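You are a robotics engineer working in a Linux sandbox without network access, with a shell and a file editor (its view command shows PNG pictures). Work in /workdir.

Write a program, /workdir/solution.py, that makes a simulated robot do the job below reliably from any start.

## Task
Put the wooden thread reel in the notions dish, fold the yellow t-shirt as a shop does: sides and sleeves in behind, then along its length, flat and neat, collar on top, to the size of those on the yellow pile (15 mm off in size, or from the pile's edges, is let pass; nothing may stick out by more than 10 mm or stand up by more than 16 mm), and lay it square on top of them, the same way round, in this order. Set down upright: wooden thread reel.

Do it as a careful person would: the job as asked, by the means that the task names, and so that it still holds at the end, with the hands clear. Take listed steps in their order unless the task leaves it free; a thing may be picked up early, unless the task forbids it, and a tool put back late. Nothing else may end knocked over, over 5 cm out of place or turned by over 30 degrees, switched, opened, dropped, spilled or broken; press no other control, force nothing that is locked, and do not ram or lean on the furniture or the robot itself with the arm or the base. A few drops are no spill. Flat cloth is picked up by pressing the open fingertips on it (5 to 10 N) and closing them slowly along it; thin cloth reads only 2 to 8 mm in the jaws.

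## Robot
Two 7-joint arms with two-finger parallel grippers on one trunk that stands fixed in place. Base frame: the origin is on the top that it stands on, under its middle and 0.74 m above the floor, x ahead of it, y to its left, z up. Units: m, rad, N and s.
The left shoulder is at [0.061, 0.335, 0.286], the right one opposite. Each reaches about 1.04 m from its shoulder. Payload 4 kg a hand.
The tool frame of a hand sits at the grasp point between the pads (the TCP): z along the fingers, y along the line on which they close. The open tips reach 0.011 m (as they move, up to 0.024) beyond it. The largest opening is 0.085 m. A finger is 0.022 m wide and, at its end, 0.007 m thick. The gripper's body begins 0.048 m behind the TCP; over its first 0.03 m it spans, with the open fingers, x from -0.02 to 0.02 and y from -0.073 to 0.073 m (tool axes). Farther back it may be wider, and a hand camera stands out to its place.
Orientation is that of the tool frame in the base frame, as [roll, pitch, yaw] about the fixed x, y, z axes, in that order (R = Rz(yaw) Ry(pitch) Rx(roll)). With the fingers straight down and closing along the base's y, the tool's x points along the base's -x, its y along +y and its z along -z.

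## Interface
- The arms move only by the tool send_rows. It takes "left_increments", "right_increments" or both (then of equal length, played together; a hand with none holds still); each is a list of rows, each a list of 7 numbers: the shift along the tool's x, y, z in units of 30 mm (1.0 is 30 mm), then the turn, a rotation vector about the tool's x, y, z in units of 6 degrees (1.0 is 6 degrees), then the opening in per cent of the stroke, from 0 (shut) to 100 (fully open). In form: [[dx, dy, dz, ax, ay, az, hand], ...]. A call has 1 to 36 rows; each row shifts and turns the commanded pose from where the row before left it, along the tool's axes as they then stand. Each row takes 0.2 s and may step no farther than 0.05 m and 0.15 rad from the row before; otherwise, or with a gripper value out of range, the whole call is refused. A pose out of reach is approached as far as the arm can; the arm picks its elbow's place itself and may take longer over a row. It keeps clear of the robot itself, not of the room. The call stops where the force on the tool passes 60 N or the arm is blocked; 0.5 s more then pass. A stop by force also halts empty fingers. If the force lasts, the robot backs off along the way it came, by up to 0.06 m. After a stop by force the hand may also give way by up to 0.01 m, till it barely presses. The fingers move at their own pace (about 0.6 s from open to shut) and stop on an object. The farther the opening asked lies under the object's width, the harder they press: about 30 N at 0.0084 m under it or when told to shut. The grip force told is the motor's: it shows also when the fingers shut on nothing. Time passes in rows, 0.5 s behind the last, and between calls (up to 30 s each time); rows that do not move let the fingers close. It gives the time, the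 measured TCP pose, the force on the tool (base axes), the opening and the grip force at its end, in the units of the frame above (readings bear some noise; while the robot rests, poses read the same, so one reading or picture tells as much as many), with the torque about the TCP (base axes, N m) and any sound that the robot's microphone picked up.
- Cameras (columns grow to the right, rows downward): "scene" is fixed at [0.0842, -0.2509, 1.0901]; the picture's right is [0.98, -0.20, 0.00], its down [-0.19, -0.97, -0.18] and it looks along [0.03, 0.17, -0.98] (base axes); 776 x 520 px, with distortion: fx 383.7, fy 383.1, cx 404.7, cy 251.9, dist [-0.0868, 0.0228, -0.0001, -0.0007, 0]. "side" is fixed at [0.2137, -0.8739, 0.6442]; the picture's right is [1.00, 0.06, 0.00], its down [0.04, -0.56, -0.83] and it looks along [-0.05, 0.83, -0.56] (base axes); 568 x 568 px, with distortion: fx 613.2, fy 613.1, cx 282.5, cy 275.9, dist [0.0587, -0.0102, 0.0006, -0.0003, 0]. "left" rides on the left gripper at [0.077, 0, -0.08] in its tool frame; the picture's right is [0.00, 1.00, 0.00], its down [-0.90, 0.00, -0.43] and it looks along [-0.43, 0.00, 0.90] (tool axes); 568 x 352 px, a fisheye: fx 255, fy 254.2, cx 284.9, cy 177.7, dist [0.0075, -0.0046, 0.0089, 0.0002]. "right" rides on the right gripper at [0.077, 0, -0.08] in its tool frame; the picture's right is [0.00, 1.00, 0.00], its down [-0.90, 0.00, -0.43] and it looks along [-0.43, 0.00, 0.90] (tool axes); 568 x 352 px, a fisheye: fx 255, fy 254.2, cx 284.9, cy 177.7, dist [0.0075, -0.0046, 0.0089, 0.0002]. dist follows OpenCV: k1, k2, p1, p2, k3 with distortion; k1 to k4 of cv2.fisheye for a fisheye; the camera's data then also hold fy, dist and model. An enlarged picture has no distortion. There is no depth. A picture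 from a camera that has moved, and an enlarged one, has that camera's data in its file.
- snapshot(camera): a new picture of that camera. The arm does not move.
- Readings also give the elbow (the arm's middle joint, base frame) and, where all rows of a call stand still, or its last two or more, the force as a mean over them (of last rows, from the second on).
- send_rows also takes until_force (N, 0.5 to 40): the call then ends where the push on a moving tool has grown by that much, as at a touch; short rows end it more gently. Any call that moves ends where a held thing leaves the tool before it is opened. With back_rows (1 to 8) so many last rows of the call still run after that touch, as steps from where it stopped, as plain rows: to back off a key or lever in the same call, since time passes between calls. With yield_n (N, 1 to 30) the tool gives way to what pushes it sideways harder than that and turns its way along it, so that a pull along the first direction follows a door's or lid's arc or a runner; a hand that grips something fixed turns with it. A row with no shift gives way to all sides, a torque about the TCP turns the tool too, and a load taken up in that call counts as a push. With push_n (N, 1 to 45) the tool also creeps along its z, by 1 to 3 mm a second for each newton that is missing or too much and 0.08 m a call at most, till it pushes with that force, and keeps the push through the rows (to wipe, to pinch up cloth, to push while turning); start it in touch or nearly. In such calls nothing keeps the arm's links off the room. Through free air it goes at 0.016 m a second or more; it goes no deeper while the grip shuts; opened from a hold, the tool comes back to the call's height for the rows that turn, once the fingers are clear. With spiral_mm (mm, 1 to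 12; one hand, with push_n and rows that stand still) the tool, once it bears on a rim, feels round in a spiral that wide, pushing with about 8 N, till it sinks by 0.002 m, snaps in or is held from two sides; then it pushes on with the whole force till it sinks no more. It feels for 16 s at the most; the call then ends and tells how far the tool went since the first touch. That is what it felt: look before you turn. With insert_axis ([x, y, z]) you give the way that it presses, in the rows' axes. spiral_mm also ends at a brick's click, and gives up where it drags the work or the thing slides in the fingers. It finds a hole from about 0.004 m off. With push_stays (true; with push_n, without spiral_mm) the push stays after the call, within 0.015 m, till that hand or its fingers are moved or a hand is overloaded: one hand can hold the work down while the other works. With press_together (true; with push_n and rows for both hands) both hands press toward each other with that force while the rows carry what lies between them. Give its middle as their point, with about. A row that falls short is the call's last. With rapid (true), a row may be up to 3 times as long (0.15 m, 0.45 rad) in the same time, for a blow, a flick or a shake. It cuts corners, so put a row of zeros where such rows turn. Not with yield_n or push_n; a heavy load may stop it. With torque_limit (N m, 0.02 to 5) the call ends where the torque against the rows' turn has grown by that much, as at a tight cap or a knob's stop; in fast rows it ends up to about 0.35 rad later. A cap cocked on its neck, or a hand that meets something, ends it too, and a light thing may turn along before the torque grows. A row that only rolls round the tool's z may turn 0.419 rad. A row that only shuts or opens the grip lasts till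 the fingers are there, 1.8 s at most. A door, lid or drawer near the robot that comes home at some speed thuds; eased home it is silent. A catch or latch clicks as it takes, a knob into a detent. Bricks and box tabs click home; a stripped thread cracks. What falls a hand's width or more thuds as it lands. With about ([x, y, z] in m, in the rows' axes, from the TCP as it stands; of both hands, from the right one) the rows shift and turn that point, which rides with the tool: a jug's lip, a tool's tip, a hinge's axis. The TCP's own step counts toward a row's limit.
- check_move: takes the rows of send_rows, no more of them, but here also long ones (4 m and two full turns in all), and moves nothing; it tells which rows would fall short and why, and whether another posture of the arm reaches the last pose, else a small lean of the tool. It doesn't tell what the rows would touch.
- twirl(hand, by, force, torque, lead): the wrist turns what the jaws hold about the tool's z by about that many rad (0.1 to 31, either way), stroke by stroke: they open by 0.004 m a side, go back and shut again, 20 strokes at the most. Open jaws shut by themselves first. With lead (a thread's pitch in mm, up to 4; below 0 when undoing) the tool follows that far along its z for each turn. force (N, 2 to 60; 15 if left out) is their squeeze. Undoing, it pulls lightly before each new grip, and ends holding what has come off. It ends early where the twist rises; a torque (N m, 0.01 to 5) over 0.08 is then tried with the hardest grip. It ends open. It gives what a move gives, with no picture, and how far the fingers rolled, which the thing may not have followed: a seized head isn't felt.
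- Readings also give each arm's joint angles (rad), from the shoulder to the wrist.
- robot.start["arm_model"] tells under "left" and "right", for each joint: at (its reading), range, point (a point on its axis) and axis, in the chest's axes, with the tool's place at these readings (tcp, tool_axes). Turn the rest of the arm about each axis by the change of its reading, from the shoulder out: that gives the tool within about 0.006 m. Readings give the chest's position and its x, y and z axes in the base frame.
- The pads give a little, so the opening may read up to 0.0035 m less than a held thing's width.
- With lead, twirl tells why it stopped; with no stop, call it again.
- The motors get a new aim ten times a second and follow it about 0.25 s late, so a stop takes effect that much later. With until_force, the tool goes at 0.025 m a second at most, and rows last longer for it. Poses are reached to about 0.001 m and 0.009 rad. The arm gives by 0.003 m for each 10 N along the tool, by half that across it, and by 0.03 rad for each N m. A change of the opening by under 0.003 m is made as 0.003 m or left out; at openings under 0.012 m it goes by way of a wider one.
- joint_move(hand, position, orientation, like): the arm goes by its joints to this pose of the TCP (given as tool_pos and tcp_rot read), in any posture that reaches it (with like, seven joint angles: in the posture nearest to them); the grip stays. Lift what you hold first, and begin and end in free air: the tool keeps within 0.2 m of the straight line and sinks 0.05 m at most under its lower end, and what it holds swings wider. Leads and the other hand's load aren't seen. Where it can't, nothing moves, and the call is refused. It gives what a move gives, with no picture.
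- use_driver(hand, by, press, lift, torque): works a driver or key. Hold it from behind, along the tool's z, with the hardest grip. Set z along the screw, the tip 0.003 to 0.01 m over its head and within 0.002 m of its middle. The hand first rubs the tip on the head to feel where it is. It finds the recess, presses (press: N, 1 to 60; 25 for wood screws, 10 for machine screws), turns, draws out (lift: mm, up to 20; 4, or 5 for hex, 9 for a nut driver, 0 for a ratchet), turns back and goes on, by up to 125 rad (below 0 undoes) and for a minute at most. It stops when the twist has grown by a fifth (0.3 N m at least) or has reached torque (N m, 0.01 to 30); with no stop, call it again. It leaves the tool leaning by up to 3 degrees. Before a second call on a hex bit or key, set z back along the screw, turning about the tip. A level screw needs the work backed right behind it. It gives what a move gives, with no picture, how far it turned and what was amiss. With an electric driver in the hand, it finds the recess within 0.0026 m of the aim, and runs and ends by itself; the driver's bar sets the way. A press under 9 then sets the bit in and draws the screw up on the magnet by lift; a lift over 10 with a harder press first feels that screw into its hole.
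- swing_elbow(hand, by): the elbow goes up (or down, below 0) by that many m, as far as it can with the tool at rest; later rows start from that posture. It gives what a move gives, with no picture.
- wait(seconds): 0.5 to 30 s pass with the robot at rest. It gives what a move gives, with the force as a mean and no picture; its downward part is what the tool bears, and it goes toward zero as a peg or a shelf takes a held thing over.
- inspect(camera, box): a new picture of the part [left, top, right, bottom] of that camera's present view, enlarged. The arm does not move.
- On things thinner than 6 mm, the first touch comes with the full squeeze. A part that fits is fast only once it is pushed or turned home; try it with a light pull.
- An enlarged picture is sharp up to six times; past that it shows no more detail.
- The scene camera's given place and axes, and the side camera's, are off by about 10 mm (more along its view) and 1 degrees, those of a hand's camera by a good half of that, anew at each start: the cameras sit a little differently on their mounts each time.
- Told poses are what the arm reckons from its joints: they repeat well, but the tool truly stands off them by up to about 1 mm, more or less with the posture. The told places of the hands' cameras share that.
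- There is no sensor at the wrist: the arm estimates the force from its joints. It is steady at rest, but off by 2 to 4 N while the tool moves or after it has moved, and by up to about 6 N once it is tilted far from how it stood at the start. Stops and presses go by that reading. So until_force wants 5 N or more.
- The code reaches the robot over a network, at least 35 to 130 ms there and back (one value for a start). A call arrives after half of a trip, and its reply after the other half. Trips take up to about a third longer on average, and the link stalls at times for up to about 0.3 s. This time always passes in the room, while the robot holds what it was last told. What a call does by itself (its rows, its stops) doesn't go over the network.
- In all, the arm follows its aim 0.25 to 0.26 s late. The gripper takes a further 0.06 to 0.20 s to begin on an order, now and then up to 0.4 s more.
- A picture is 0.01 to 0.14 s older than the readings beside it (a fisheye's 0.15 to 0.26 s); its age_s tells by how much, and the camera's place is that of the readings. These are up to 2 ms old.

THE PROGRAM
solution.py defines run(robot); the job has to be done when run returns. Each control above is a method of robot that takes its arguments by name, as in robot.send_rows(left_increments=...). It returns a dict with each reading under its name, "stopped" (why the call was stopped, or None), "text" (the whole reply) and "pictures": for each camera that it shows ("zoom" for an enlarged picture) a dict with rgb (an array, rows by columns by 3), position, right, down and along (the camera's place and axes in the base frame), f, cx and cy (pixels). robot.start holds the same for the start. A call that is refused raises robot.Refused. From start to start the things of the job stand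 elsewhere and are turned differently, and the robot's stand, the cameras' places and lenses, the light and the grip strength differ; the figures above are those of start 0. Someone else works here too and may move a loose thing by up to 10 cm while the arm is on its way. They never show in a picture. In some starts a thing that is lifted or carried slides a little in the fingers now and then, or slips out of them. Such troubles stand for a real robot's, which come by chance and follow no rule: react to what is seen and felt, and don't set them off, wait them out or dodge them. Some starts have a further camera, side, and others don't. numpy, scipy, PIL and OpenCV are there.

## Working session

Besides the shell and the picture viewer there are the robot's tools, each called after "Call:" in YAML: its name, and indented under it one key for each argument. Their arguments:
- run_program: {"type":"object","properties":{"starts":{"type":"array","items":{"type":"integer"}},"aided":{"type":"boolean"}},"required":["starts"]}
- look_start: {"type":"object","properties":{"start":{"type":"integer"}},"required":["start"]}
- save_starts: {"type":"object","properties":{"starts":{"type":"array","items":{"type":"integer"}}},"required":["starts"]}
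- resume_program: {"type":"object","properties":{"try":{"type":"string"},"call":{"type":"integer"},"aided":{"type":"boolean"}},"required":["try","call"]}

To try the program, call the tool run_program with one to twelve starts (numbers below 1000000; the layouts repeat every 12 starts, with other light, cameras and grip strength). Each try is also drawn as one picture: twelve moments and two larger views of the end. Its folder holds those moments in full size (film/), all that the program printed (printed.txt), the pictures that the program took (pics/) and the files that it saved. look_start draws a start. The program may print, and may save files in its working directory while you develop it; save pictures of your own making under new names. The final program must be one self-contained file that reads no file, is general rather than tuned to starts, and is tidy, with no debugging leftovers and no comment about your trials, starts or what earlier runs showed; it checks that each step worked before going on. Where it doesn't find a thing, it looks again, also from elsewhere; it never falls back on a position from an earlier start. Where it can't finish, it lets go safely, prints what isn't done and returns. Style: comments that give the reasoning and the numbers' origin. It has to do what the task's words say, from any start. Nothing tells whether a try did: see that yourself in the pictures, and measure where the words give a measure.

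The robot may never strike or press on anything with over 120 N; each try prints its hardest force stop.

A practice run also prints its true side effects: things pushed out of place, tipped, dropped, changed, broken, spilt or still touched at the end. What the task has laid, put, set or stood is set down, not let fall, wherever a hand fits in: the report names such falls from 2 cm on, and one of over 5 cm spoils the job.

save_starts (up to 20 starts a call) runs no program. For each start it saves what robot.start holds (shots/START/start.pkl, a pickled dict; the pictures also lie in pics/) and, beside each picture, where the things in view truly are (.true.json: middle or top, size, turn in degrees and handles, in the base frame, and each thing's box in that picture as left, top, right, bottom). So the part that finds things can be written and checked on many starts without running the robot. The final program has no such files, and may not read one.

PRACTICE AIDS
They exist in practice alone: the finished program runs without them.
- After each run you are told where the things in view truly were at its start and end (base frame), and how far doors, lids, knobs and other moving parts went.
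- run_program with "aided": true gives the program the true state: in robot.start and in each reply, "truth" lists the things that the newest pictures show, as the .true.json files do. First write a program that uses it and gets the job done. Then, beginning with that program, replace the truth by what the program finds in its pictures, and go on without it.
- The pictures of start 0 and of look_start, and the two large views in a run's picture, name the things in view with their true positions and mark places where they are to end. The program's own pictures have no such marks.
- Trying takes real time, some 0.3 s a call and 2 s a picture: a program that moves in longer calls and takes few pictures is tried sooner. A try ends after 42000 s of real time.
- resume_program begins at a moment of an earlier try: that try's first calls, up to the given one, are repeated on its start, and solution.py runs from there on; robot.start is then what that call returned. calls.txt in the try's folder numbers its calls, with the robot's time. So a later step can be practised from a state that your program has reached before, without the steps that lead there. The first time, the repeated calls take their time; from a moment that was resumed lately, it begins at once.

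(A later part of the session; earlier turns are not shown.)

```bash
cd /workdir; cat src/f_reel.py src/h_job.py src/z_log.py dev/e26.py dev/build.sh dev/steps.py dev/rows2.py dev/fits.py
```

```text
# --------------------------------------------------------------------------------------------
# The reel
# --------------------------------------------------------------------------------------------

class ReelStower:
    """Sets the reel upright in the dish, with the left hand."""
    GRIP = 0.028        # the fingertips' height on the reel: over the dish's rim once it stands inside
    LIFT = 0.042        # over the rim, with room for a reel that slides in the fingers
    VANTAGES = [((0.30, 0.20, 0.30), 0.0), ((0.36, 0.30, 0.26), 0.0), ((0.27, 0.12, 0.28), -0.9), ((0.30, 0.00, 0.30), 0.3)]

    def __init__(self, arms, eyes):
        self.arms, self.eyes, self.hand = arms, eyes, arms.left

    def search(self, first=0):
        """Where dish and reel are, and whether the reel stands in the dish."""
        dish = reel = None
        for pos, heading in self.VANTAGES[first:] + self.VANTAGES[:first]:
            self.arms.go({self.hand: Aim(pos, heading, STROKE, UPRIGHT)})
            picture = self.eyes.take(self.hand)
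            dish = next((d for d in (find_dish(picture), dish) if d is not None), None)
            inside = find_reel(picture, DISH_FLOOR)
            if dish is not None and inside is not None and np.linalg.norm(inside - dish) < DISH_WIDTH / 2 - 0.012:
                return dish, inside, True
            reel = next((r for r in (find_reel(picture), reel) if r is not None), None)
            if dish is not None and reel is not None:
                return dish, reel, False
        raise GiveUp("the dish was not found" if dish is None else "the reel was not found standing")

    def hold(self, point, z, slant):
        """The jaws close level, across the line to the shoulder, so a slant leaves the reel upright."""
        heading = bearing(point - self.hand.shoulder[:2])
        return Aim(at(point, z), heading, None, -slant * ray(heading))

    def slant(self, *points):
        """Near its own foot the arm has to slant the hand; the slant may not change while it carries."""
        def strain(slant):
            aims = [self.hold(p, self.GRIP + z, slant) for p in points for z in (0, self.LIFT)]
            return max(self.hand.strain(aim.pos, aim.lean[None])[0] for aim in aims)
        return min(np.radians(np.arange(15, 46, 1.0)), key=lambda slant: strain(slant) * 1e3 + slant) + 0.01

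    def take_up(self, reel, dish):
        """Close in on the reel until it is found where the hand expects it, for it may get moved."""
        arms, hand = self.arms, self.hand
        for _ in range(3):
            slant = self.slant(reel, dish)
            grip = self.hold(reel, self.GRIP, slant)
            along = hand.rotation(grip)[:, 2]
            arms.must({hand: Aim(grip.pos - 0.10 * along, grip.heading, STROKE, grip.lean)})
            seen, expected = find_reel(self.eyes.take(hand)), reel
            if seen is None:
                break
            reel = seen
            if np.linalg.norm(seen - expected) < 0.012:
                grip = self.hold(reel, self.GRIP, slant)
                arms.must({hand: Aim(grip.pos - 0.05 * along, grip.heading, 0.064, grip.lean)})
                arms.must({hand: grip}, until_force=10)
                # 6 mm under the reel's width presses with about 20 N.
                arms.must({hand: Aim(gap=0.042)}, {hand: Aim(gap=2 * REEL_RADIUS - 0.006)}, {hand: Aim(), "time": 0.4})
                self.check_held()
                return slant
        raise Mishap("the reel is no longer where it was seen")

    def check_held(self):
        if abs(self.arms.gap(self.hand) - 2 * REEL_RADIUS) > 0.004:
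            raise Mishap("the reel is not in the fingers")

    def set_down(self, dish, slant):
        arms, hand = self.arms, self.hand
        high = self.GRIP + self.LIFT
        arms.must({hand: Aim(at(hand.aim.pos, high)), "speed": 0.1})
        for _ in range(4):
            arms.must({hand: self.hold(dish, high, slant), "speed": 0.12})
            self.check_held()
            seen = find_dish(self.eyes.take(hand))
            if seen is None:        # from higher up and farther out, more of the table is in view
                arms.must({hand: self.hold(dish + 0.04 * X_AXIS, 0.22, slant), "speed": 0.12})
                seen = find_dish(self.eyes.take(hand))
                dish = dish if seen is None else seen
            elif np.linalg.norm(seen - dish) > 0.01:
                dish = seen
            else:
                break
        else:
            raise Mishap("the dish is no longer where it was seen")
        # The reel may have slid in the fingers, so the touch on the dish's floor ends the way down.
        arms.go({hand: self.hold(seen, self.GRIP + DISH_FLOOR - 0.002, slant)}, until_force=5)
        self.let_go()

    def let_go(self):
        hand = self.hand
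        self.arms.go({hand: Aim(gap=max(self.arms.gap(hand) + 0.012, 0.048)), "time": 0.6},
                     {hand: Aim(hand.aim.pos - 0.09 * hand.rot[:, 2]), "speed": 0.1})

    def run(self):
        arms, hand = self.arms, self.hand
        for attempt in range(6):
            dish, reel, stowed = self.search(attempt // 2)
            LOG.w('reel', dish, reel, stowed)  #DEV
            if stowed:
                return
            try:
                self.set_down(dish, self.take_up(reel, dish))
            except Mishap as mishap:
                LOG.step(f'MISHAP {mishap}')  #DEV
                if abs(arms.gap(hand) - 2 * REEL_RADIUS) < 0.004:     # still held: put it back on the table
                    arms.go({hand: self.hold(reel, self.GRIP + self.LIFT, np.linalg.norm(hand.aim.lean)), "speed": 0.12})
                    arms.go({hand: Aim(at(reel, self.GRIP - 0.002))}, until_force=5)
                self.let_go()
        raise GiveUp("the reel could not be set in the dish")


# --------------------------------------------------------------------------------------------
# The job
# --------------------------------------------------------------------------------------------

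class Job:
    def __init__(self, robot):
        self.arms = Arms(robot)
        self.eyes = Eyes(robot, self.arms)
        self.stower, self.tailor = ReelStower(self.arms, self.eyes), Tailor(self.arms, self.eyes, None)

    def get_ready(self):
        """Bring both arms into their working posture, and learn how their cameras sit."""
        arms, eyes, left, right = self.arms, self.eyes, self.arms.left, self.arms.right
        aims = {left: Aim((0.30, 0.20, 0.30), 0.0, STROKE, UPRIGHT), right: RIGHT_LOOKS}
        for _ in range(2):      # one arm may have to make way for the other
            aims = {hand: aim for hand, aim in aims.items() if not arms.jump(hand, aim)}
        if aims:
            arms.go(aims)
        table = np.array([0.22, 0.12, 0.0])
        eyes.calibrate(left, [eyes.take(left)] + eyes.tour(left, [eyes.aim(table, h) for h in (-1.75, -0.45, 0.95)]))

    def find_pile(self, calibrate=False):
        """Measure the pile from three sides with the right hand's camera."""
        arms, eyes, right = self.arms, self.eyes, self.arms.right
        arms.go({arms.left: Aim((0.42, 0.38, 0.28), 0.0, STROKE, UPRIGHT)})
        pictures = eyes.tour(right, [Aim((0.31, -0.40, 0.22), -1.5, STROKE, UPRIGHT), RIGHT_LOOKS]) if calibrate else []
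        rough = self.tailor.pile
        for vantage in ((0.27, 0.05, 0.3), (0.27, 0.15, 0.33), (0.25, -0.1, 0.33), (0.32, 0.1, 0.36)):
            rough = rough or spot_pile(eyes.tour(right, [Aim(vantage, 0.0, STROKE, UPRIGHT)])[0])
            if rough:
                sides = eyes.tour(right, [eyes.aim(at(rough.middle, Pile.TOP), h) for h in (-0.45, 0.8, 2.0)])
                if calibrate:
                    sides = eyes.calibrate(right, pictures + sides)[-3:]
                pile, rough = measure_pile(sides, rough), None
                if pile:
                    LOG.w('pile', pile.middle, np.degrees(bearing(pile.up)) - 90, eyes.seats.values())  #DEV
                    self.tailor.pile = pile
                    arms.go({right: Aim((0.32, -0.1, 0.3), 0.0, STROKE, UPRIGHT)})
                    return
        raise GiveUp("the pile was not found")

import time as _t
class _Log:
    def __init__(s): s.t0=_t.time(); s.n=0; s.f=None
    def w(s,*a):
        with open('log.txt','a') as f: print(*a,file=f)
    def reply(s,A,what,hands):
        r=A.reply; s.w(f"[{r['clock']:.1f} r{_t.time()-s.t0:.0f}] {what} {r['stopped'] or ''}")
        for l in r['text'].split('\n'):
            if l.strip() and not l.startswith(('clock','left_','right_','chest','left joints allow','right joints allow')): s.w('    >>',l[:300])
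        for h in hands:
            n=h.name; s.w(f"    {n[0].upper()} {np.round(r[n+'_tool_pos'],3).tolist()} F{r[n+'_force']} gap {r[n+'_finger_gap']*1000:.1f} gf {r[n+'_grasp_force']} q{np.round(r[n+'_joint angles'],2).tolist()}")
    def truth(s,r,name='yellow t-shirt'):
        for t in (r.get('truth') or []):
            if t.get('name')==name: return t
    def img(s,name,im):
        s.n+=1; cv2.imwrite(f'd{s.n:02d}_{name}.jpg',np.ascontiguousarray(im[:,:,::-1]) if im.ndim==3 else im,[1,92])
LOG=_Log()
_W=(255,255,255)
_DENSE=np.vstack([np.linspace(a,b,20) for a,b in zip(SHIRT,np.roll(SHIRT,-1,0))])
def _seen(r):
    t=LOG.truth(r)
    if t: LOG.t=t; LOG.w('    T',t['own_corners'],'neck',t['neck'],'open',t['lies_open'],'top',t['top_z'],t['corners'])
def _draw(view,pts=(),lie=None):
    plan=view.plan; im=plan.rgb.copy()
    c,_=cv2.findContours(view.mask.astype(np.uint8),cv2.RETR_LIST,cv2.CHAIN_APPROX_NONE); cv2.drawContours(im,c,-1,(0,90,255),1)
    if lie is not None: cv2.polylines(im,[np.round(plan.pixel(lie.place(_DENSE))).astype(np.int32)],True,(255,0,255),1)
    marks=[(p,_W) for p in pts]
    if LOG.t: marks+=list(zip(LOG.t['own_corners']+[LOG.t['neck']],[(255,0,0),(255,0,255),(0,160,0),(0,255,255),(0,0,0)]))
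    for p,col in marks: cv2.circle(im,tuple(int(round(v)) for v in plan.pixel(p)),3,col,1)
    return im[::-1,::-1]
def _view(view): LOG.img('v',_draw(view))
def _mark(view,aims,lie=None): LOG.n-=1; LOG.img('v',_draw(view,[a.pos for a in aims.values()],lie))
def _step(t): LOG.steps.append(t[:60]); LOG.w('STEP',t)
def _side(T):
    if LOG.zoom: LOG.w('    T ZOOM'); LOG.seen(T.arms.robot.inspect(camera='side',box=[60,160,460,560]))
LOG.t=None; LOG.steps=[]; LOG.zoom=False
LOG.seen,LOG.view,LOG.mark,LOG.step,LOG.side=_seen,_view,_mark,_step,_side
def run(robot):
    J=Job(robot); T=J.tailor; A=J.arms
    def note(tag):
        t=LOG.t; pile=T.pile
        if t: LOG.w('N',tag,[(pile.own(np.array(p[:2]))*1000).round().astype(int).tolist() for p in t['own_corners']+[t['neck']]],t['top_z'],[(pile.own(np.array(p[:2]))*1000).round().astype(int).tolist() for p in t['corners']])
    def stereo(tag):
        pile=T.pile
        for uv in ((-0.06,0.04),(0.06,0.04),(0.06,-0.03),(-0.06,-0.03)):
            A.go({A.right:Aim(at(pile.place(uv),0.19),bearing(-pile.up),STROKE,UPRIGHT)}); J.eyes.take(A.right)
        note(tag)
    try:
        J.get_ready(); J.stower.run(); J.find_pile(True)
        T.make_strip()
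        LOG.step('length'); T.fold_length(T.look(0.008,0.001))
        LOG.step('pile'); T.lay_on_pile(T.look(0.015,0.001))
        A.go({A.left:Aim((0.45,0.32,0.25),0.0,STROKE,UPRIGHT)})
        stereo('laid')
        T.pat([(u,v) for v in (0.05,0.01,-0.03,-0.065) for u in (-0.06,0.06)])
        stereo('pats')
        J.eyes.tour(A.right,[J.eyes.aim(at(T.pile.middle,Pile.TOP),h) for h in (-0.45,0.8,2.0)])
    except (GiveUp,Mishap) as e:
        LOG.step(f'END {e}'); T.put_down(); T.look(0.01)
    print(''.join(s[0] for s in LOG.steps))
#!/bin/bash
# build.sh experiment.py : library parts + log + experiment -> solution.py
cd /workdir; cat src/[a-y]_*.py src/z_log.py "$@" > solution.py; python3 -m py_compile solution.py && echo built
import sys,glob,re
for r in sorted(glob.glob(f'/workdir/runs/{sys.argv[1]}_*')):
    o=[]
    for l in open(r+'/log.txt'):
        if l.startswith('lie'):
            m=re.search(r'\(np.float64\(([\d.]+)\), array\(\[([^\]]*)\]',l); a=float(l.split()[1])
            o.append(f'[{a*1000:.0f}'+(f' {float(m[1]):.2f} {float(m[2].split(",")[2])*57.3:.0f}' if m else '')+']')
        elif l.startswith('STEP'): o.append(l[5:50].strip() if l[5] in 'ME' else l[5])
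        elif l.startswith('span'): o.append(f'{float(l.split()[1])*100:.0f}')
        elif l.startswith('REPINCH'): o.append('R')
        elif l.startswith(('CHECK','REFUSED')): o.append('!')
    print(r.split('start')[1],''.join(o))
# rows2.py TRY starts [width] [only looks]: debug views of some starts
import sys,glob,cv2,numpy as np
w=int(sys.argv[3]) if len(sys.argv)>3 else 200
rows=[]
for s in sys.argv[2].split(','):
    r=f'/workdir/runs/{sys.argv[1]}_start{s}'; row=[]
    for f in sorted(glob.glob(r+'/d*.jpg')):
        im=cv2.imread(f); H,W=im.shape[:2]; im=cv2.resize(im[int(H*.08):int(H*.82),int(W*.25):int(W*.97)],(w,int(w*.66)),interpolation=cv2.INTER_AREA)
        cv2.putText(im,s+':'+f.split('/')[-1][1:3],(2,11),0,0.4,(0,0,0),1); row.append(im)
    n=1700//w
    rows+=[row[i:i+n] for i in range(0,len(row),n)]
n=max(map(len,rows)); cv2.imwrite('/workdir/pics/a.png',np.vstack([np.hstack(r+[np.zeros_like(r[0])]*(n-len(r))) for r in rows]))
# fits.py TRY : fit_lie on all standard looks against truth
exec(open('/workdir/dev/off.py').read()); exec(open('/workdir/dev/truth.py').read())
import re,ast,pickle
def looks(run):
    s=int(run.split('start')[1])%12; pile=Pile(TR[s][2][:2],ray(np.radians(TR[s][2][2]+90)))
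    T=[l for l in open(f'/workdir/runs/{run}/log.txt') if l.startswith('    T [')]
    F=[f for f in pics(run) if 'zoom' not in f]
    for f,l in zip(F,T):
        c=ast.literal_eval(l[6:l.index(' neck')]); n=ast.literal_eval(l[l.index('neck')+5:l.index(' open')])
        yield f,pile,np.array(c+[n])[:,:2],float(l.split('open')[1].split()[0])
OWN=np.array([(0.137,-0.39),(-0.137,-0.39),(-0.228,-0.105),(0.228,-0.105),(0,-0.018)])
def err(lie,t): return min((np.linalg.norm(lie.place(OWN*[s,1])-t,axis=1) for s in (1,-1)),key=np.sum)
if __name__=='__main__':
  out=[]
  for r in sorted(glob.glob(f'/workdir/runs/{sys.argv[1]}_*')):
    run=r.split('/')[-1]
    for f,pile,t,op in looks(run):
        p=pic(f)
        if 'right' not in f or np.linalg.norm(p.place-(0.377,-0.31,0.44))>0.02: continue
        v=View(p,pile)
        if v.area<0.05 or (v.area<0.075 and op>0 and np.linalg.norm(t[0]-t[1])<0.12 and np.linalg.norm(t[2]-t[3])<0.15): continue
        lie=fit_lie(v); e=err(lie,t); d=np.abs(lie.outside(v.outline))
        out.append((lie.match,run[4:],f.split('/')[-1][:3],round(v.area,3),op,(e*1000).round().astype(int).tolist(),round(np.percentile(d,90)*1000),round(d.max()*1000),round(np.degrees(wrap(bearing(lie.up))))))
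  for o in sorted(out): print(f'{o[0]:.3f}',*o[1:])
```

```bash
cd /workdir; python3 dev/steps.py 031; ls runs/031_start13 runs/031_start13/film; grep -n -B8 -A8 "left the tool" runs/031_start13/log.txt | cut -c1-260 | head -70
```

```text
12 MISHAP stopped in row 2 (left hand): the forc[27]t[38]ta31[34]t[36]ta33[53 0.77 -25]ta37[54 0.79 8]ta!MISHAP a hand does not get to its place[42]ta34[61 0.84 -64]ta41[65 0.87 38]ta38[51 0.75 -158]t[44]ta46[87 0.82 -4]ta44[90 0.93 174]ta39[85 0.82 77]ta46END the shirt could not be spread out
13 [29]t[38]ta36[59 0.80 -58]s[83 0.88 -66]c[94 0.96 -84]c[94 0.97 -79]c[90 0.96 -79]flpEND stopped in row 3 (left hand): the held th
14 [29]t[38]ta34[30]t[47]ta40[82 0.82 -2]ta38[57 0.84 -18]ta41MISHAP the cloth is no longer in the fingers[39]ta36[42]ta38[41]t[39]ta38[46]t[52 0.79 99]ta37[47]t[43]ta36END the shirt could not be spread out
15 [26]t[36]ta39[59 0.83 -117]s[41]t[37]ta40[63 0.86 31]ta40[92 0.94 171]ta39[83 0.82 -12]ta45[85 0.93 169]ta45[91 0.81 -96]s[78 0.84 -163]ta39[84 0.83 80]ta44[79 0.91 -183]ta47[66 0.88 -43]sEND the shirt could not be spread out
16 [28]t[38]ta44[69 0.92 -141]s[94 0.93 -81]c[92 0.97 -81]flpEND stopped in row 3 (right hand): the held t
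17 [27]t[35]ta30[37]t[45]ta31[49 0.73 77]t[39]ta46MISHAP the cloth is no longer in the fingers[45]t[31]ta37[33]t[36]ta38[65 0.87 -56]s[95 0.93 -80]c[93 0.97 -81]c[90 0.83 -78]sEND the shirt could not be spread out
18 [28]t[36]ta38[61 0.84 18]ta46MISHAP the cloth is no longer in the fingers[50 0.85 -173]ta40[51 0.75 77]ta43[79 0.93 33]ta40[86 0.83 -96]s[83 0.90 -167]ta43[50 0.71 -145]t[42]ta45[83 0.94 33]ta40[87 0.93 175]ta41[84 0.91 168]ta39[86 0.82 82]ta45END the shirt could not be spread out
19 [27]t[42]ta30[44]ta37[58 0.81 -109]s[79 0.84 54]ta43[71 0.93 -50]s[94 0.93 -80]c[91 0.96 -80]fRlp
20 [29]t[38]ta30[55 0.78 66]ta42[65 0.89 43]ta40[92 0.94 170]ta45[77 0.91 -48]s[87 0.85 -76]c[96 0.84 -82]s[92 0.94 -78]c[95 0.97 -78]flp
21 [27]t[37]ta32[35]t[44]ta27[33]t[42]ta31[52 0.72 -60]t[46]ta34[58 0.83 -96]ta45[67 0.85 20]ta40[58 0.79 -59]ta45[68 0.86 31]ta44[91 0.93 180]ta42[89 0.94 169]ta41END the shirt could not be spread out
22 [29]t[35]ta43[67 0.92 -54]s[92 0.91 -78]c[93 0.96 -80]flp
23 [27]t[39]ta39[46]t[44]ta44[87 0.83 81]ta44[87 0.84 81]ta45[85 0.83 73]ta44[83 0.91 169]ta39[84 0.81 -12]ta44[88 0.81 -4]ta43[83 0.81 -12]ta45[78 0.92 167]ta40[83 0.83 -13]ta44[89 0.82 -95]sEND the shirt could not be spread out
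runs/031_start13:
calls.txt
d01_v.jpg
d02_v.jpg
d03_v.jpg
d04_v.jpg
d05_v.jpg
d06_v.jpg
d07_v.jpg
d08_v.jpg
d09_v.jpg
d10_v.jpg
d11_v.jpg
d12_v.jpg
film
film.png
log.txt
pics
printed.txt
solution.py

runs/031_start13/film:
00_0s.png
01_20s.png
02_39s.png
03_57s.png
04_76s.png
05_97s.png
06_128s.png
07_162s.png
08_192s.png
09_231s.png
10_274s.png
11_311s.png
267-    L [0.405, -0.041, 0.164] F[0.5, -0.4, 0.6] gap 38.5 gf 0.1 q[0.78, 0.69, 0.07, 1.35, -0.18, 1.26, -0.65]
268-    R [0.182, -0.07, 0.183] F[0.6, -0.5, 1.2] gap 37.7 gf 0.0 q[0.62, 0.16, -0.79, 2.22, 0.43, 0.82, -1.7]
269-[289.3 r2399] go 7 rows {} arrived=True 
270-    L [0.353, -0.03, 0.029] F[-1.0, -1.0, 7.9] gap 39.3 gf 1.2 q[0.81, 0.8, 0.04, 1.67, -0.26, 0.81, -0.69]
271-    R [0.209, -0.048, 0.029] F[1.6, 0.2, 9.1] gap 38.5 gf 1.1 q[1.03, 0.6, -0.3, 2.36, 1.25, 0.37, -2.38]
272-[291.6 r2452] go 6 rows {} arrived=True 
273-    L [0.354, -0.03, 0.031] F[1.3, -2.9, 12.7] gap 8.3 gf 5.0 q[0.8, 0.8, 0.04, 1.67, -0.26, 0.82, -0.69]
274-    R [0.209, -0.048, 0.03] F[-0.1, -0.8, 9.3] gap 6.5 gf 17.7 q[1.03, 0.59, -0.3, 2.37, 1.25, 0.37, -2.38]
275:[293.0 r2476] go 3 rows {} arrived=False stopped in row 3 (left hand): the held thing left the tool; the commanded pose is now the measured one
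276:    >> stopped in row 3 (left hand): the held thing left the tool; the commanded pose is now the measured one
277-    L [0.352, -0.032, 0.12] F[0.7, -0.3, -0.1] gap 0.0 gf 9.6 q[0.95, 0.75, 0.15, 1.42, -0.13, 1.26, -0.9]
278-    R [0.208, -0.054, 0.123] F[-0.2, -1.7, 0.3] gap 6.5 gf 16.9 q[0.74, 0.26, -0.6, 2.48, 1.15, 0.37, -2.24]
279:STEP END stopped in row 3 (left hand): the held thing left the tool; the commanded pose is now the measured one
280-[295.4 r2511] go 5 rows {} arrived=True 
281-    L [0.352, -0.032, 0.199] F[0.4, 0.9, 0.1] gap 40.3 gf 0.1 q[0.95, 0.65, 0.16, 1.32, -0.12, 1.44, -0.92]
282-[298.0 r2548] go 6 rows {} arrived=True 
283-    L [0.42, 0.199, 0.283] F[1.3, -0.4, -0.9] gap 85.3 gf 0.1 q[0.53, 0.2, 0.23, 1.71, -0.04, 1.23, -0.3]
284-[305.3 r2640] go 26 rows {} arrived=True 
285-    R [0.31, -0.641, 0.083] F[0.9, -0.1, 0.5] gap 6.0 gf 17.2 q[-0.58, 0.56, 0.44, 1.99, -0.38, 0.67, 1.26]
286-[307.5 r2656] go 4 rows {} arrived=True 
287-    R [0.31, -0.641, 0.113] F[0.3, -1.3, -0.7] gap 60.3 gf 0.1 q[-0.56, 0.5, 0.47, 1.96, -0.32, 0.76, 1.22]
```

View /workdir/start0/pics/000_scene.png

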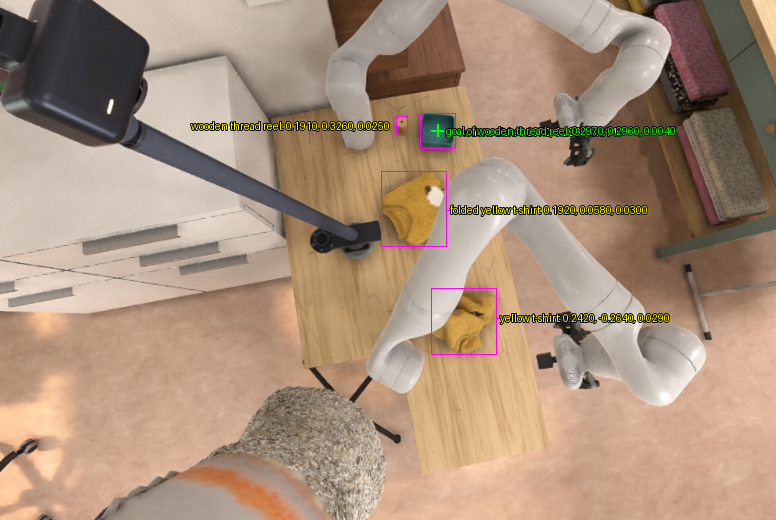

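```bash
cd /workdir; for s in 13 16 19 20 22; do echo == $s; awk '/STEP pile/{p=1} p' runs/031_start$s/log.txt | grep -v '^    T' | sed -n 1,30p | cut -c1-130 | grep -A8 "go 7 rows\|go 8 rows" | head -14; done; python3 dev/rows2.py 031 13,16,20,22 210
```

```text
== 13
[287.1 r2384] go 8 rows {} arrived=True 
    L [0.405, -0.041, 0.164] F[0.5, -0.4, 0.6] gap 38.5 gf 0.1 q[0.78, 0.69, 0.07, 1.35, -0.18, 1.26, -0.65]
    R [0.182, -0.07, 0.183] F[0.6, -0.5, 1.2] gap 37.7 gf 0.0 q[0.62, 0.16, -0.79, 2.22, 0.43, 0.82, -1.7]
[289.3 r2399] go 7 rows {} arrived=True 
    L [0.353, -0.03, 0.029] F[-1.0, -1.0, 7.9] gap 39.3 gf 1.2 q[0.81, 0.8, 0.04, 1.67, -0.26, 0.81, -0.69]
    R [0.209, -0.048, 0.029] F[1.6, 0.2, 9.1] gap 38.5 gf 1.1 q[1.03, 0.6, -0.3, 2.36, 1.25, 0.37, -2.38]
[291.6 r2452] go 6 rows {} arrived=True 
    L [0.354, -0.03, 0.031] F[1.3, -2.9, 12.7] gap 8.3 gf 5.0 q[0.8, 0.8, 0.04, 1.67, -0.26, 0.82, -0.69]
    R [0.209, -0.048, 0.03] F[-0.1, -0.8, 9.3] gap 6.5 gf 17.7 q[1.03, 0.59, -0.3, 2.37, 1.25, 0.37, -2.38]
[293.0 r2476] go 3 rows {} arrived=False stopped in row 3 (left hand): the held thing left the tool; the commanded pose is now the
    >> stopped in row 3 (left hand): the held thing left the tool; the commanded pose is now the measured one
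    L [0.352, -0.032, 0.12] F[0.7, -0.3, -0.1] gap 0.0 gf 9.6 q[0.95, 0.75, 0.15, 1.42, -0.13, 1.26, -0.9]
== 16
[248.1 r1868] go 8 rows {} arrived=True 
    L [0.42, -0.027, 0.162] F[1.2, 0.9, -0.6] gap 38.4 gf 0.0 q[0.62, 0.71, -0.14, 1.34, -0.04, 1.25, -0.72]
    R [0.19, -0.029, 0.183] F[-1.0, -0.4, -0.6] gap 37.6 gf 0.1 q[0.87, 0.23, -0.56, 2.11, 0.43, 0.85, -1.7]
[250.2 r1884] go 7 rows {} arrived=True 
    L [0.369, -0.012, 0.029] F[-1.9, 0.3, 6.7] gap 39.2 gf 1.7 q[0.65, 0.82, -0.14, 1.65, -0.06, 0.82, -0.73]
    R [0.219, -0.01, 0.028] F[0.8, -0.1, 8.3] gap 38.4 gf 1.5 q[1.13, 0.62, -0.2, 2.22, 0.91, 0.39, -2.12]
[252.0 r1923] go 6 rows {} arrived=True 
    L [0.371, -0.009, 0.031] F[0.8, 0.5, 11.1] gap 3.6 gf 31.8 q[0.65, 0.81, -0.13, 1.65, -0.06, 0.83, -0.74]
    R [0.22, -0.008, 0.03] F[1.3, -1.9, 11.4] gap 6.8 gf 4.5 q[1.13, 0.61, -0.18, 2.23, 0.92, 0.37, -2.13]
[253.6 r1952] go 3 rows {} arrived=False stopped in row 3 (right hand): the held thing left the tool; the commanded pose is now th
    >> stopped in row 3 (right hand): the held thing left the tool; the commanded pose is now the measured one
    L [0.368, -0.013, 0.12] F[0.3, -0.6, 0.1] gap 3.6 gf 31.9 q[0.81, 0.74, -0.06, 1.44, 0.04, 1.23, -0.87]
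== 19
[359.8 r3158] go 8 rows {} arrived=True 
    L [0.406, -0.037, 0.163] F[-0.1, -0.3, -1.9] gap 38.0 gf 0.1 q[0.7, 0.69, -0.06, 1.36, -0.1, 1.24, -0.7]
    R [0.181, -0.066, 0.184] F[1.7, 0.7, 0.9] gap 38.0 gf 0.0 q[0.64, 0.17, -0.78, 2.21, 0.43, 0.83, -1.71]
[362.1 r3171] go 8 rows {} arrived=True 
    L [0.355, -0.024, 0.029] F[-0.3, -0.1, 6.5] gap 38.3 gf 0.7 q[0.73, 0.8, -0.06, 1.68, -0.16, 0.79, -0.76]
    R [0.21, -0.043, 0.029] F[1.7, -1.3, 14.2] gap 38.9 gf 2.2 q[1.02, 0.61, -0.32, 2.34, 1.22, 0.4, -2.36]
[363.9 r3208] go 6 rows {} arrived=True 
    L [0.355, -0.023, 0.031] F[0.2, -0.3, 12.2] gap 6.5 gf 14.9 q[0.73, 0.8, -0.06, 1.68, -0.16, 0.8, -0.76]
    R [0.21, -0.043, 0.031] F[-0.8, -1.6, 15.1] gap 7.6 gf 11.2 q[1.02, 0.6, -0.33, 2.34, 1.21, 0.4, -2.35]
[365.6 r3239] go 3 rows {} arrived=True 
    L [0.354, -0.024, 0.12] F[-0.8, 0.6, -1.1] gap 4.9 gf 40.6 q[0.87, 0.74, 0.04, 1.43, -0.06, 1.25, -0.96]
    R [0.209, -0.048, 0.121] F[1.1, 0.5, 0.5] gap 4.0 gf 41.1 q[0.76, 0.27, -0.58, 2.47, 1.18, 0.37, -2.26]
--
[375.8 r3403] go 8 rows {} arrived=True 
== 20
[417.9 r3349] go 8 rows {} arrived=True 
    L [0.422, -0.065, 0.163] F[0.3, -0.9, -1.0] gap 38.0 gf 0.0 q[0.69, 0.77, -0.11, 1.21, -0.07, 1.31, -0.76]
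    R [0.19, -0.066, 0.184] F[2.0, -1.9, 2.0] gap 38.0 gf 0.0 q[0.63, 0.16, -0.74, 2.21, 0.41, 0.81, -1.65]
[419.9 r3364] go 7 rows {} arrived=True 
    L [0.372, -0.05, 0.03] F[-1.0, -1.1, 6.3] gap 38.7 gf 0.8 q[0.72, 0.86, -0.12, 1.54, -0.09, 0.88, -0.78]
    R [0.219, -0.046, 0.029] F[1.0, -1.0, 11.6] gap 38.7 gf 1.8 q[1.02, 0.6, -0.27, 2.33, 1.14, 0.37, -2.32]
[421.7 r3399] go 6 rows {} arrived=True 
    L [0.373, -0.05, 0.032] F[-3.0, -3.4, 13.7] gap 7.3 gf 22.6 q[0.72, 0.85, -0.11, 1.54, -0.08, 0.88, -0.77]
    R [0.218, -0.046, 0.03] F[-0.5, -4.3, 10.6] gap 8.5 gf 5.3 q[1.03, 0.59, -0.27, 2.33, 1.13, 0.37, -2.31]
[424.1 r3438] go 3 rows {} arrived=True 
    L [0.37, -0.05, 0.117] F[-2.2, 1.7, -2.0] gap 6.7 gf 21.9 q[0.86, 0.81, -0.04, 1.3, 0.02, 1.3, -0.9]
    R [0.217, -0.052, 0.122] F[-0.1, -0.1, 1.4] gap 3.2 gf 26.5 q[0.91, 0.25, -0.42, 2.46, 1.12, 0.37, -2.36]
--
[438.0 r3643] go 8 rows {} arrived=True 
== 22
[243.0 r1667] go 7 rows {} arrived=True 
    L [0.422, -0.086, 0.164] F[0.2, 1.4, -0.5] gap 38.4 gf 0.0 q[0.65, 0.82, -0.27, 1.14, 0.05, 1.34, -0.86]
    R [0.19, -0.094, 0.183] F[0.2, 0.7, 1.0] gap 38.1 gf 0.1 q[0.44, 0.12, -0.91, 2.27, 0.41, 0.8, -1.63]
[245.2 r1686] go 7 rows {} arrived=True 
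    L [0.372, -0.07, 0.029] F[-0.7, 1.1, 5.5] gap 38.7 gf 0.9 q[0.67, 0.89, -0.25, 1.49, 0.04, 0.9, -0.91]
    R [0.219, -0.078, 0.028] F[-0.1, -0.1, 18.5] gap 39.1 gf 3.6 q[1.08, 0.57, -0.16, 2.43, 1.3, 0.28, -2.44]
[247.0 r1725] go 6 rows {} arrived=True 
    L [0.371, -0.069, 0.03] F[-0.3, 0.0, 8.4] gap 8.1 gf 6.9 q[0.68, 0.89, -0.24, 1.48, 0.04, 0.92, -0.92]
    R [0.217, -0.073, 0.032] F[-3.6, -1.7, 10.7] gap 8.7 gf 6.0 q[1.08, 0.56, -0.18, 2.42, 1.27, 0.29, -2.42]
[248.5 r1759] go 3 rows {} arrived=True 
    L [0.369, -0.07, 0.12] F[-1.2, 0.1, 0.3] gap 7.7 gf 4.5 q[0.81, 0.84, -0.18, 1.24, 0.1, 1.34, -1.03]
    R [0.217, -0.077, 0.123] F[-2.3, 2.2, -0.5] gap 2.8 gf 32.0 q[0.65, 0.24, -0.63, 2.47, 0.97, 0.4, -2.1]
--
[261.9 r1986] go 8 rows {} arrived=True 
```

View /workdir/pics/a.png

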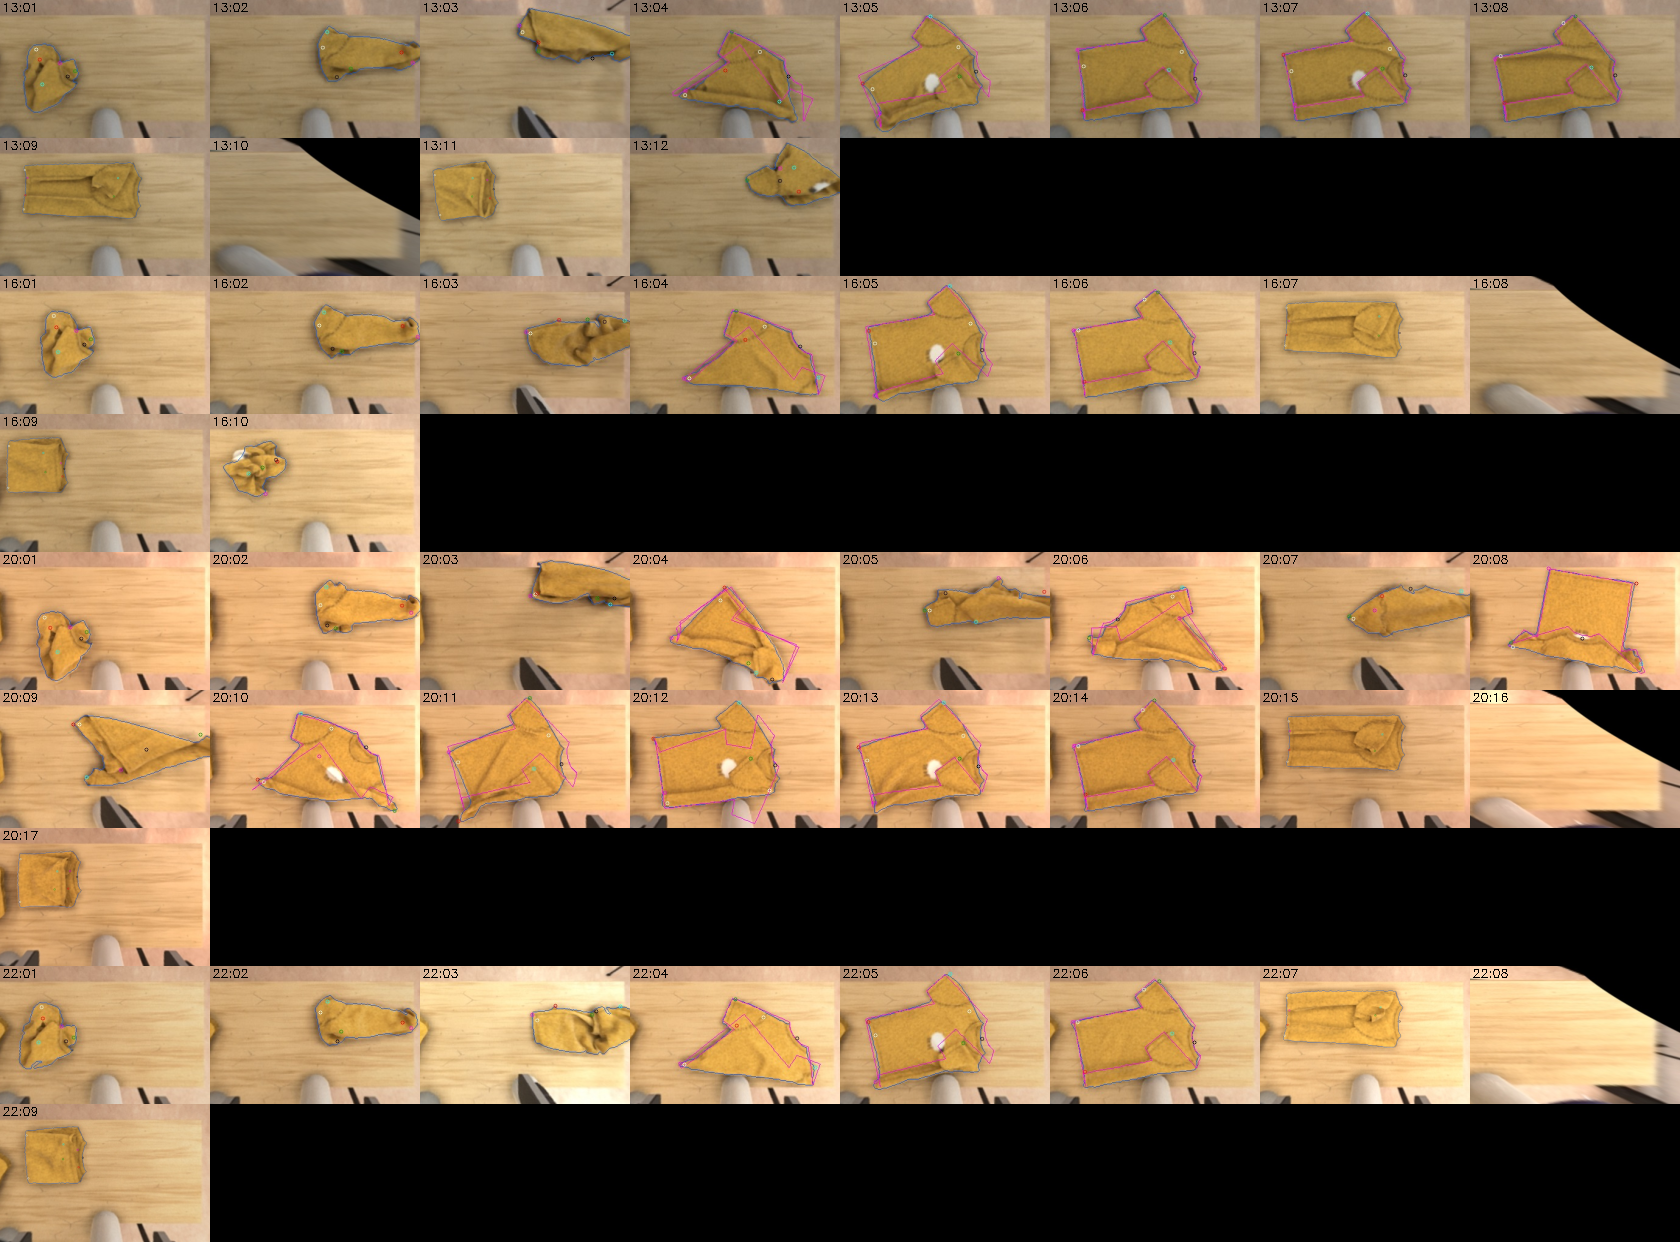

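```bash
cd /workdir; python3 dev/rows2.py 031 21,17 240; python3 - <<'E'
import glob,re,collections
# gap/gf after each pinch and whether a slip followed before the next pinch
rows=[]
for r in sorted(glob.glob('/workdir/runs/031_*')+glob.glob('/workdir/runs/022_*')):
    L=open(r+'/log.txt').read().split('\n'); cur={}
    for i,l in enumerate(L):
        m=re.match(r'    ([LR]) \[([^\]]*)\] F\[([^\]]*)\] gap ([-\d.]+) gf ([-\d.]+)',l)
        if l.startswith('['): head=l
        if m:
            h=m[1]; gap=float(m[4]); gf=float(m[5])
            if gap<12:
                if h not in cur: cur[h]=[r[-11:],h,gap,gf,[],False]; rows.append(cur[h])
                else:
                    cur[h][4].append((gap,gf))
                    if gap<0.4: cur[h][5]=True
            else: cur.pop(h,None)
print(len(rows))
b=collections.defaultdict(lambda:[0,0])
for r in rows:
    if r[4]:
        k=(int(r[2]//1.5)*1.5,'lo' if r[3]<10 else 'mid' if r[3]<20 else 'hi'); b[k][0]+=1; b[k][1]+=r[5]
for k in sorted(b): print(k,b[k])
for r in rows:
    if r[5]: print(r[:4],r[4][:4])
E
```

```text
404
(0.0, 'mid') [1, 1]
(1.5, 'hi') [36, 1]
(1.5, 'lo') [4, 1]
(1.5, 'mid') [9, 2]
(3.0, 'hi') [113, 0]
(3.0, 'lo') [31, 0]
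(3.0, 'mid') [31, 0]
(4.5, 'hi') [27, 0]
(4.5, 'lo') [41, 2]
(4.5, 'mid') [23, 0]
(6.0, 'hi') [9, 0]
(6.0, 'lo') [32, 1]
(6.0, 'mid') [21, 0]
(7.5, 'hi') [2, 0]
(7.5, 'lo') [15, 3]
(7.5, 'mid') [8, 0]
['/022_start4', 'L', 7.6, 6.5] [(7.3, 4.0), (0.0, 31.7), (0.0, 31.7)]
['/022_start7', 'R', 1.5, 24.6] [(0.0, 18.2)]
['/022_start7', 'R', 1.5, 4.5] [(0.0, 0.1)]
['/022_start7', 'L', 2.0, 15.1] [(1.5, 15.8), (0.9, 13.3), (0.0, 6.6)]
['/022_start9', 'R', 1.6, 11.2] [(1.2, 10.5), (1.6, 11.2), (0.0, 0.0)]
['/022_start9', 'R', 1.2, 13.3] [(1.2, 13.1), (1.2, 13.8), (0.0, 0.5)]
['031_start13', 'L', 8.3, 5.0] [(0.0, 9.6)]
['031_start14', 'L', 7.6, 5.6] [(7.2, 4.1), (0.0, 13.6), (0.0, 13.8)]
['031_start16', 'R', 6.8, 4.5] [(0.0, 20.1)]
['031_start17', 'L', 5.6, 5.2] [(5.6, 5.0), (0.0, 24.0), (0.0, 24.5)]
['031_start18', 'L', 5.3, 4.8] [(4.8, 3.3), (0.0, 21.9), (0.0, 22.5)]
```

View /workdir/pics/a.png

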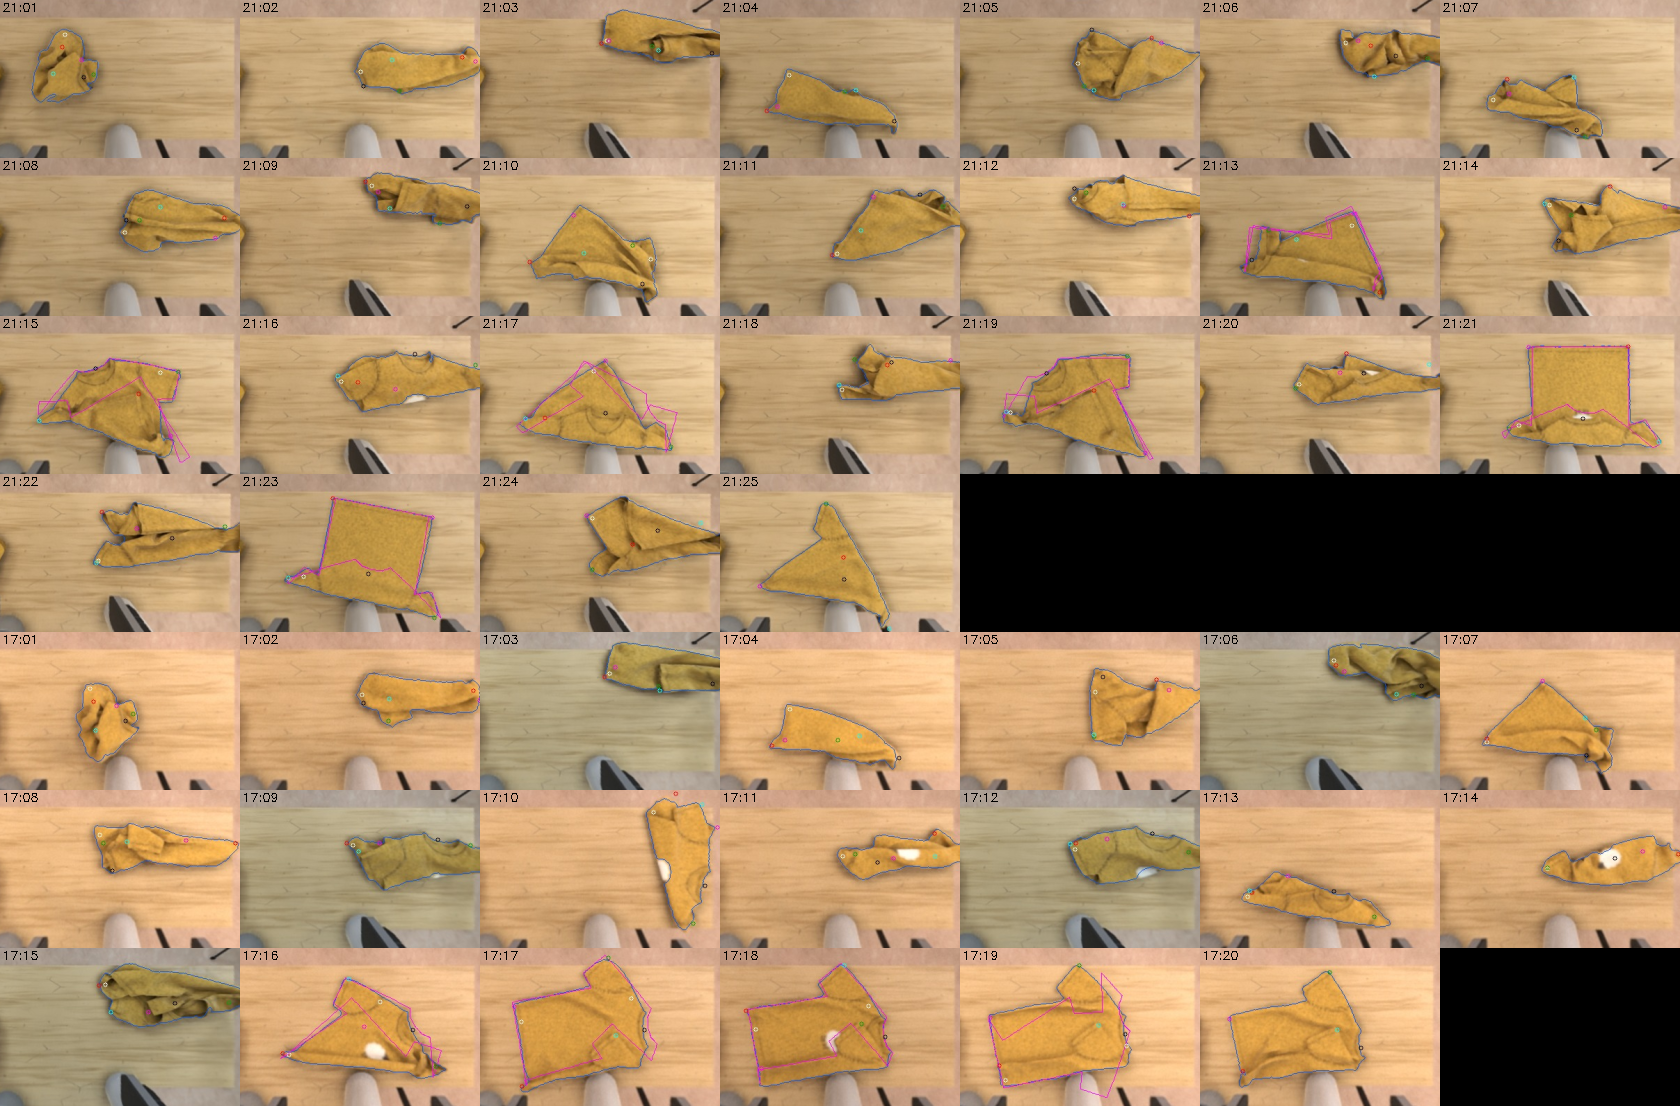

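```bash
cd /workdir; cat > dev/holds.py <<'E'
import glob,re,sys
rows=[]
for r in sorted(glob.glob(f'/workdir/runs/{sys.argv[1]}*')):
    cur={}
    for l in open(r+'/log.txt'):
        m=re.match(r'    ([LR]) \[([^\]]*)\] F\[([^\]]*)\] gap ([-\d.]+) gf ([-\d.]+)',l)
        if l.startswith('STEP'): st=l[5:9]
        if l.startswith('['): t=float(l[1:].split()[0])
        if m:
            h=m[1]; gap=float(m[4]); gf=float(m[5])
            if gap<12:
                if h not in cur: cur[h]=[r[-7:],h,st,t,[]]; rows.append(cur[h])
                cur[h][4].append(f'{gap}/{gf:.0f}')
            else: cur.pop(h,None)
for r in rows: print(*r[:4],' '.join(r[4]))
E
python3 dev/holds.py 031_start20; python3 dev/holds.py 031_start17; grep -h "^ *>>" runs/031_*/log.txt | cut -c1-110 | sed 's/[0-9.]\+/N/g' | sort | uniq -c | sort -rn | head
```

```text
start20 R trai 78.0 4.5/26 4.5/27 4.5/27
start20 R trai 98.6 8.0/16 6.7/14 6.7/14 6.5/13 6.5/13 6.5/12
start20 L acro 117.5 2.7/27 2.7/27 2.7/27 2.7/27
start20 R trai 143.0 3.5/27 3.5/27 3.5/27 3.5/27 3.5/27 3.5/26
start20 L acro 161.2 4.5/22 4.0/21 4.0/21 4.0/21
start20 R trai 185.6 5.5/5 4.5/3 4.5/3 4.5/2 3.2/27 3.2/27
start20 L acro 203.9 3.5/25 3.5/26 3.5/26 3.5/26
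start20 R trai 232.3 3.2/27 3.2/26 3.2/27 3.2/27 3.2/27 3.2/27
start20 L acro 252.2 4.5/17 4.5/16 4.5/16 4.5/16
start20 L side 284.0 4.5/24 4.5/24 4.5/24
start20 R side 284.0 5.5/4 3.5/27 3.2/27
start20 L crea 302.5 4.5/6 4.0/3 4.0/4
start20 R crea 302.5 4.7/4 4.5/3 4.5/3
start20 L side 330.0 4.0/28 4.0/27 4.0/27
start20 R side 330.0 3.5/27 3.5/27 3.5/26
start20 L crea 350.7 5.3/6 4.5/5 4.5/5
start20 R crea 350.7 4.7/7 4.5/4 4.5/4
start20 L far
 372.9 4.5/3 2.5/27
start20 R far
 372.9 2.7/9 2.7/9
start20 L leng 395.6 7.3/5 1.5/26 1.5/26
start20 R leng 395.6 8.5/4 2.5/22 2.5/21
start20 L pile 421.7 7.3/23 6.7/22 6.5/21
start20 R pile 421.7 8.5/5 3.2/26 2.7/25
start17 R trai 80.3 6.8/9 6.4/8 6.4/8
start17 R trai 101.3 4.8/20 4.8/20 4.4/20 4.4/19 4.4/20 4.4/19
start17 L acro 120.4 6.8/6 6.4/5 6.4/5 6.4/5
start17 R trai 146.4 5.2/31 4.8/31 5.2/31
start17 R trai 165.4 8.0/4 4.0/30 4.0/30 4.0/29 4.0/29 4.0/29
start17 L acro 185.7 4.8/4 3.2/31 2.7/31 2.7/31
start17 R trai 213.8 2.4/22 2.4/23 2.4/22
start17 R trai 236.9 6.0/18 4.8/31 4.8/31 4.8/30 4.8/31 4.8/31
start17 L acro 256.2 5.6/5 5.6/5 0.0/24 0.0/24
start17 R trai 285.0 4.4/20 4.4/18 4.4/19
start17 R trai 304.6 4.0/31 4.0/31 4.0/31 4.0/31 4.0/31 4.0/31
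start17 L acro 325.1 6.4/25 6.4/25 6.4/25 6.4/25
start17 R trai 354.0 4.8/22 4.8/22 4.8/21
start17 R trai 375.2 3.6/31 3.6/30 3.6/30 3.6/31 3.6/30 3.6/31
start17 L acro 394.6 5.6/4 4.0/31 4.0/31 4.0/30
start17 L side 429.6 2.7/30 2.7/30 2.7/30
start17 R side 429.6 6.0/3 3.2/30 3.2/31
start17 L crea 450.6 4.8/8 4.4/7 4.4/7
start17 R crea 450.6 4.4/9 4.0/8 4.0/8
start17 L crea 477.9 4.0/9 4.0/10 4.0/9
start17 R crea 477.9 4.4/6 4.4/5 4.4/5
start17 L side 501.4 7.2/6 6.0/4 6.0/3
start17 R side 501.4 2.0/21 2.0/22 2.0/22
     54     >> stopped in row N (right hand): the force on the tool changed by as much as was asked; the commanded pos
     31     >> stopped in row N (left hand): the force on the tool changed by as much as was asked; the commanded pose
      3     >> stopped in row N (left hand): the held thing left the tool; the commanded pose is now the measured one
      1     >> stopped in row N (right hand): the held thing left the tool; the commanded pose is now the measured one
```

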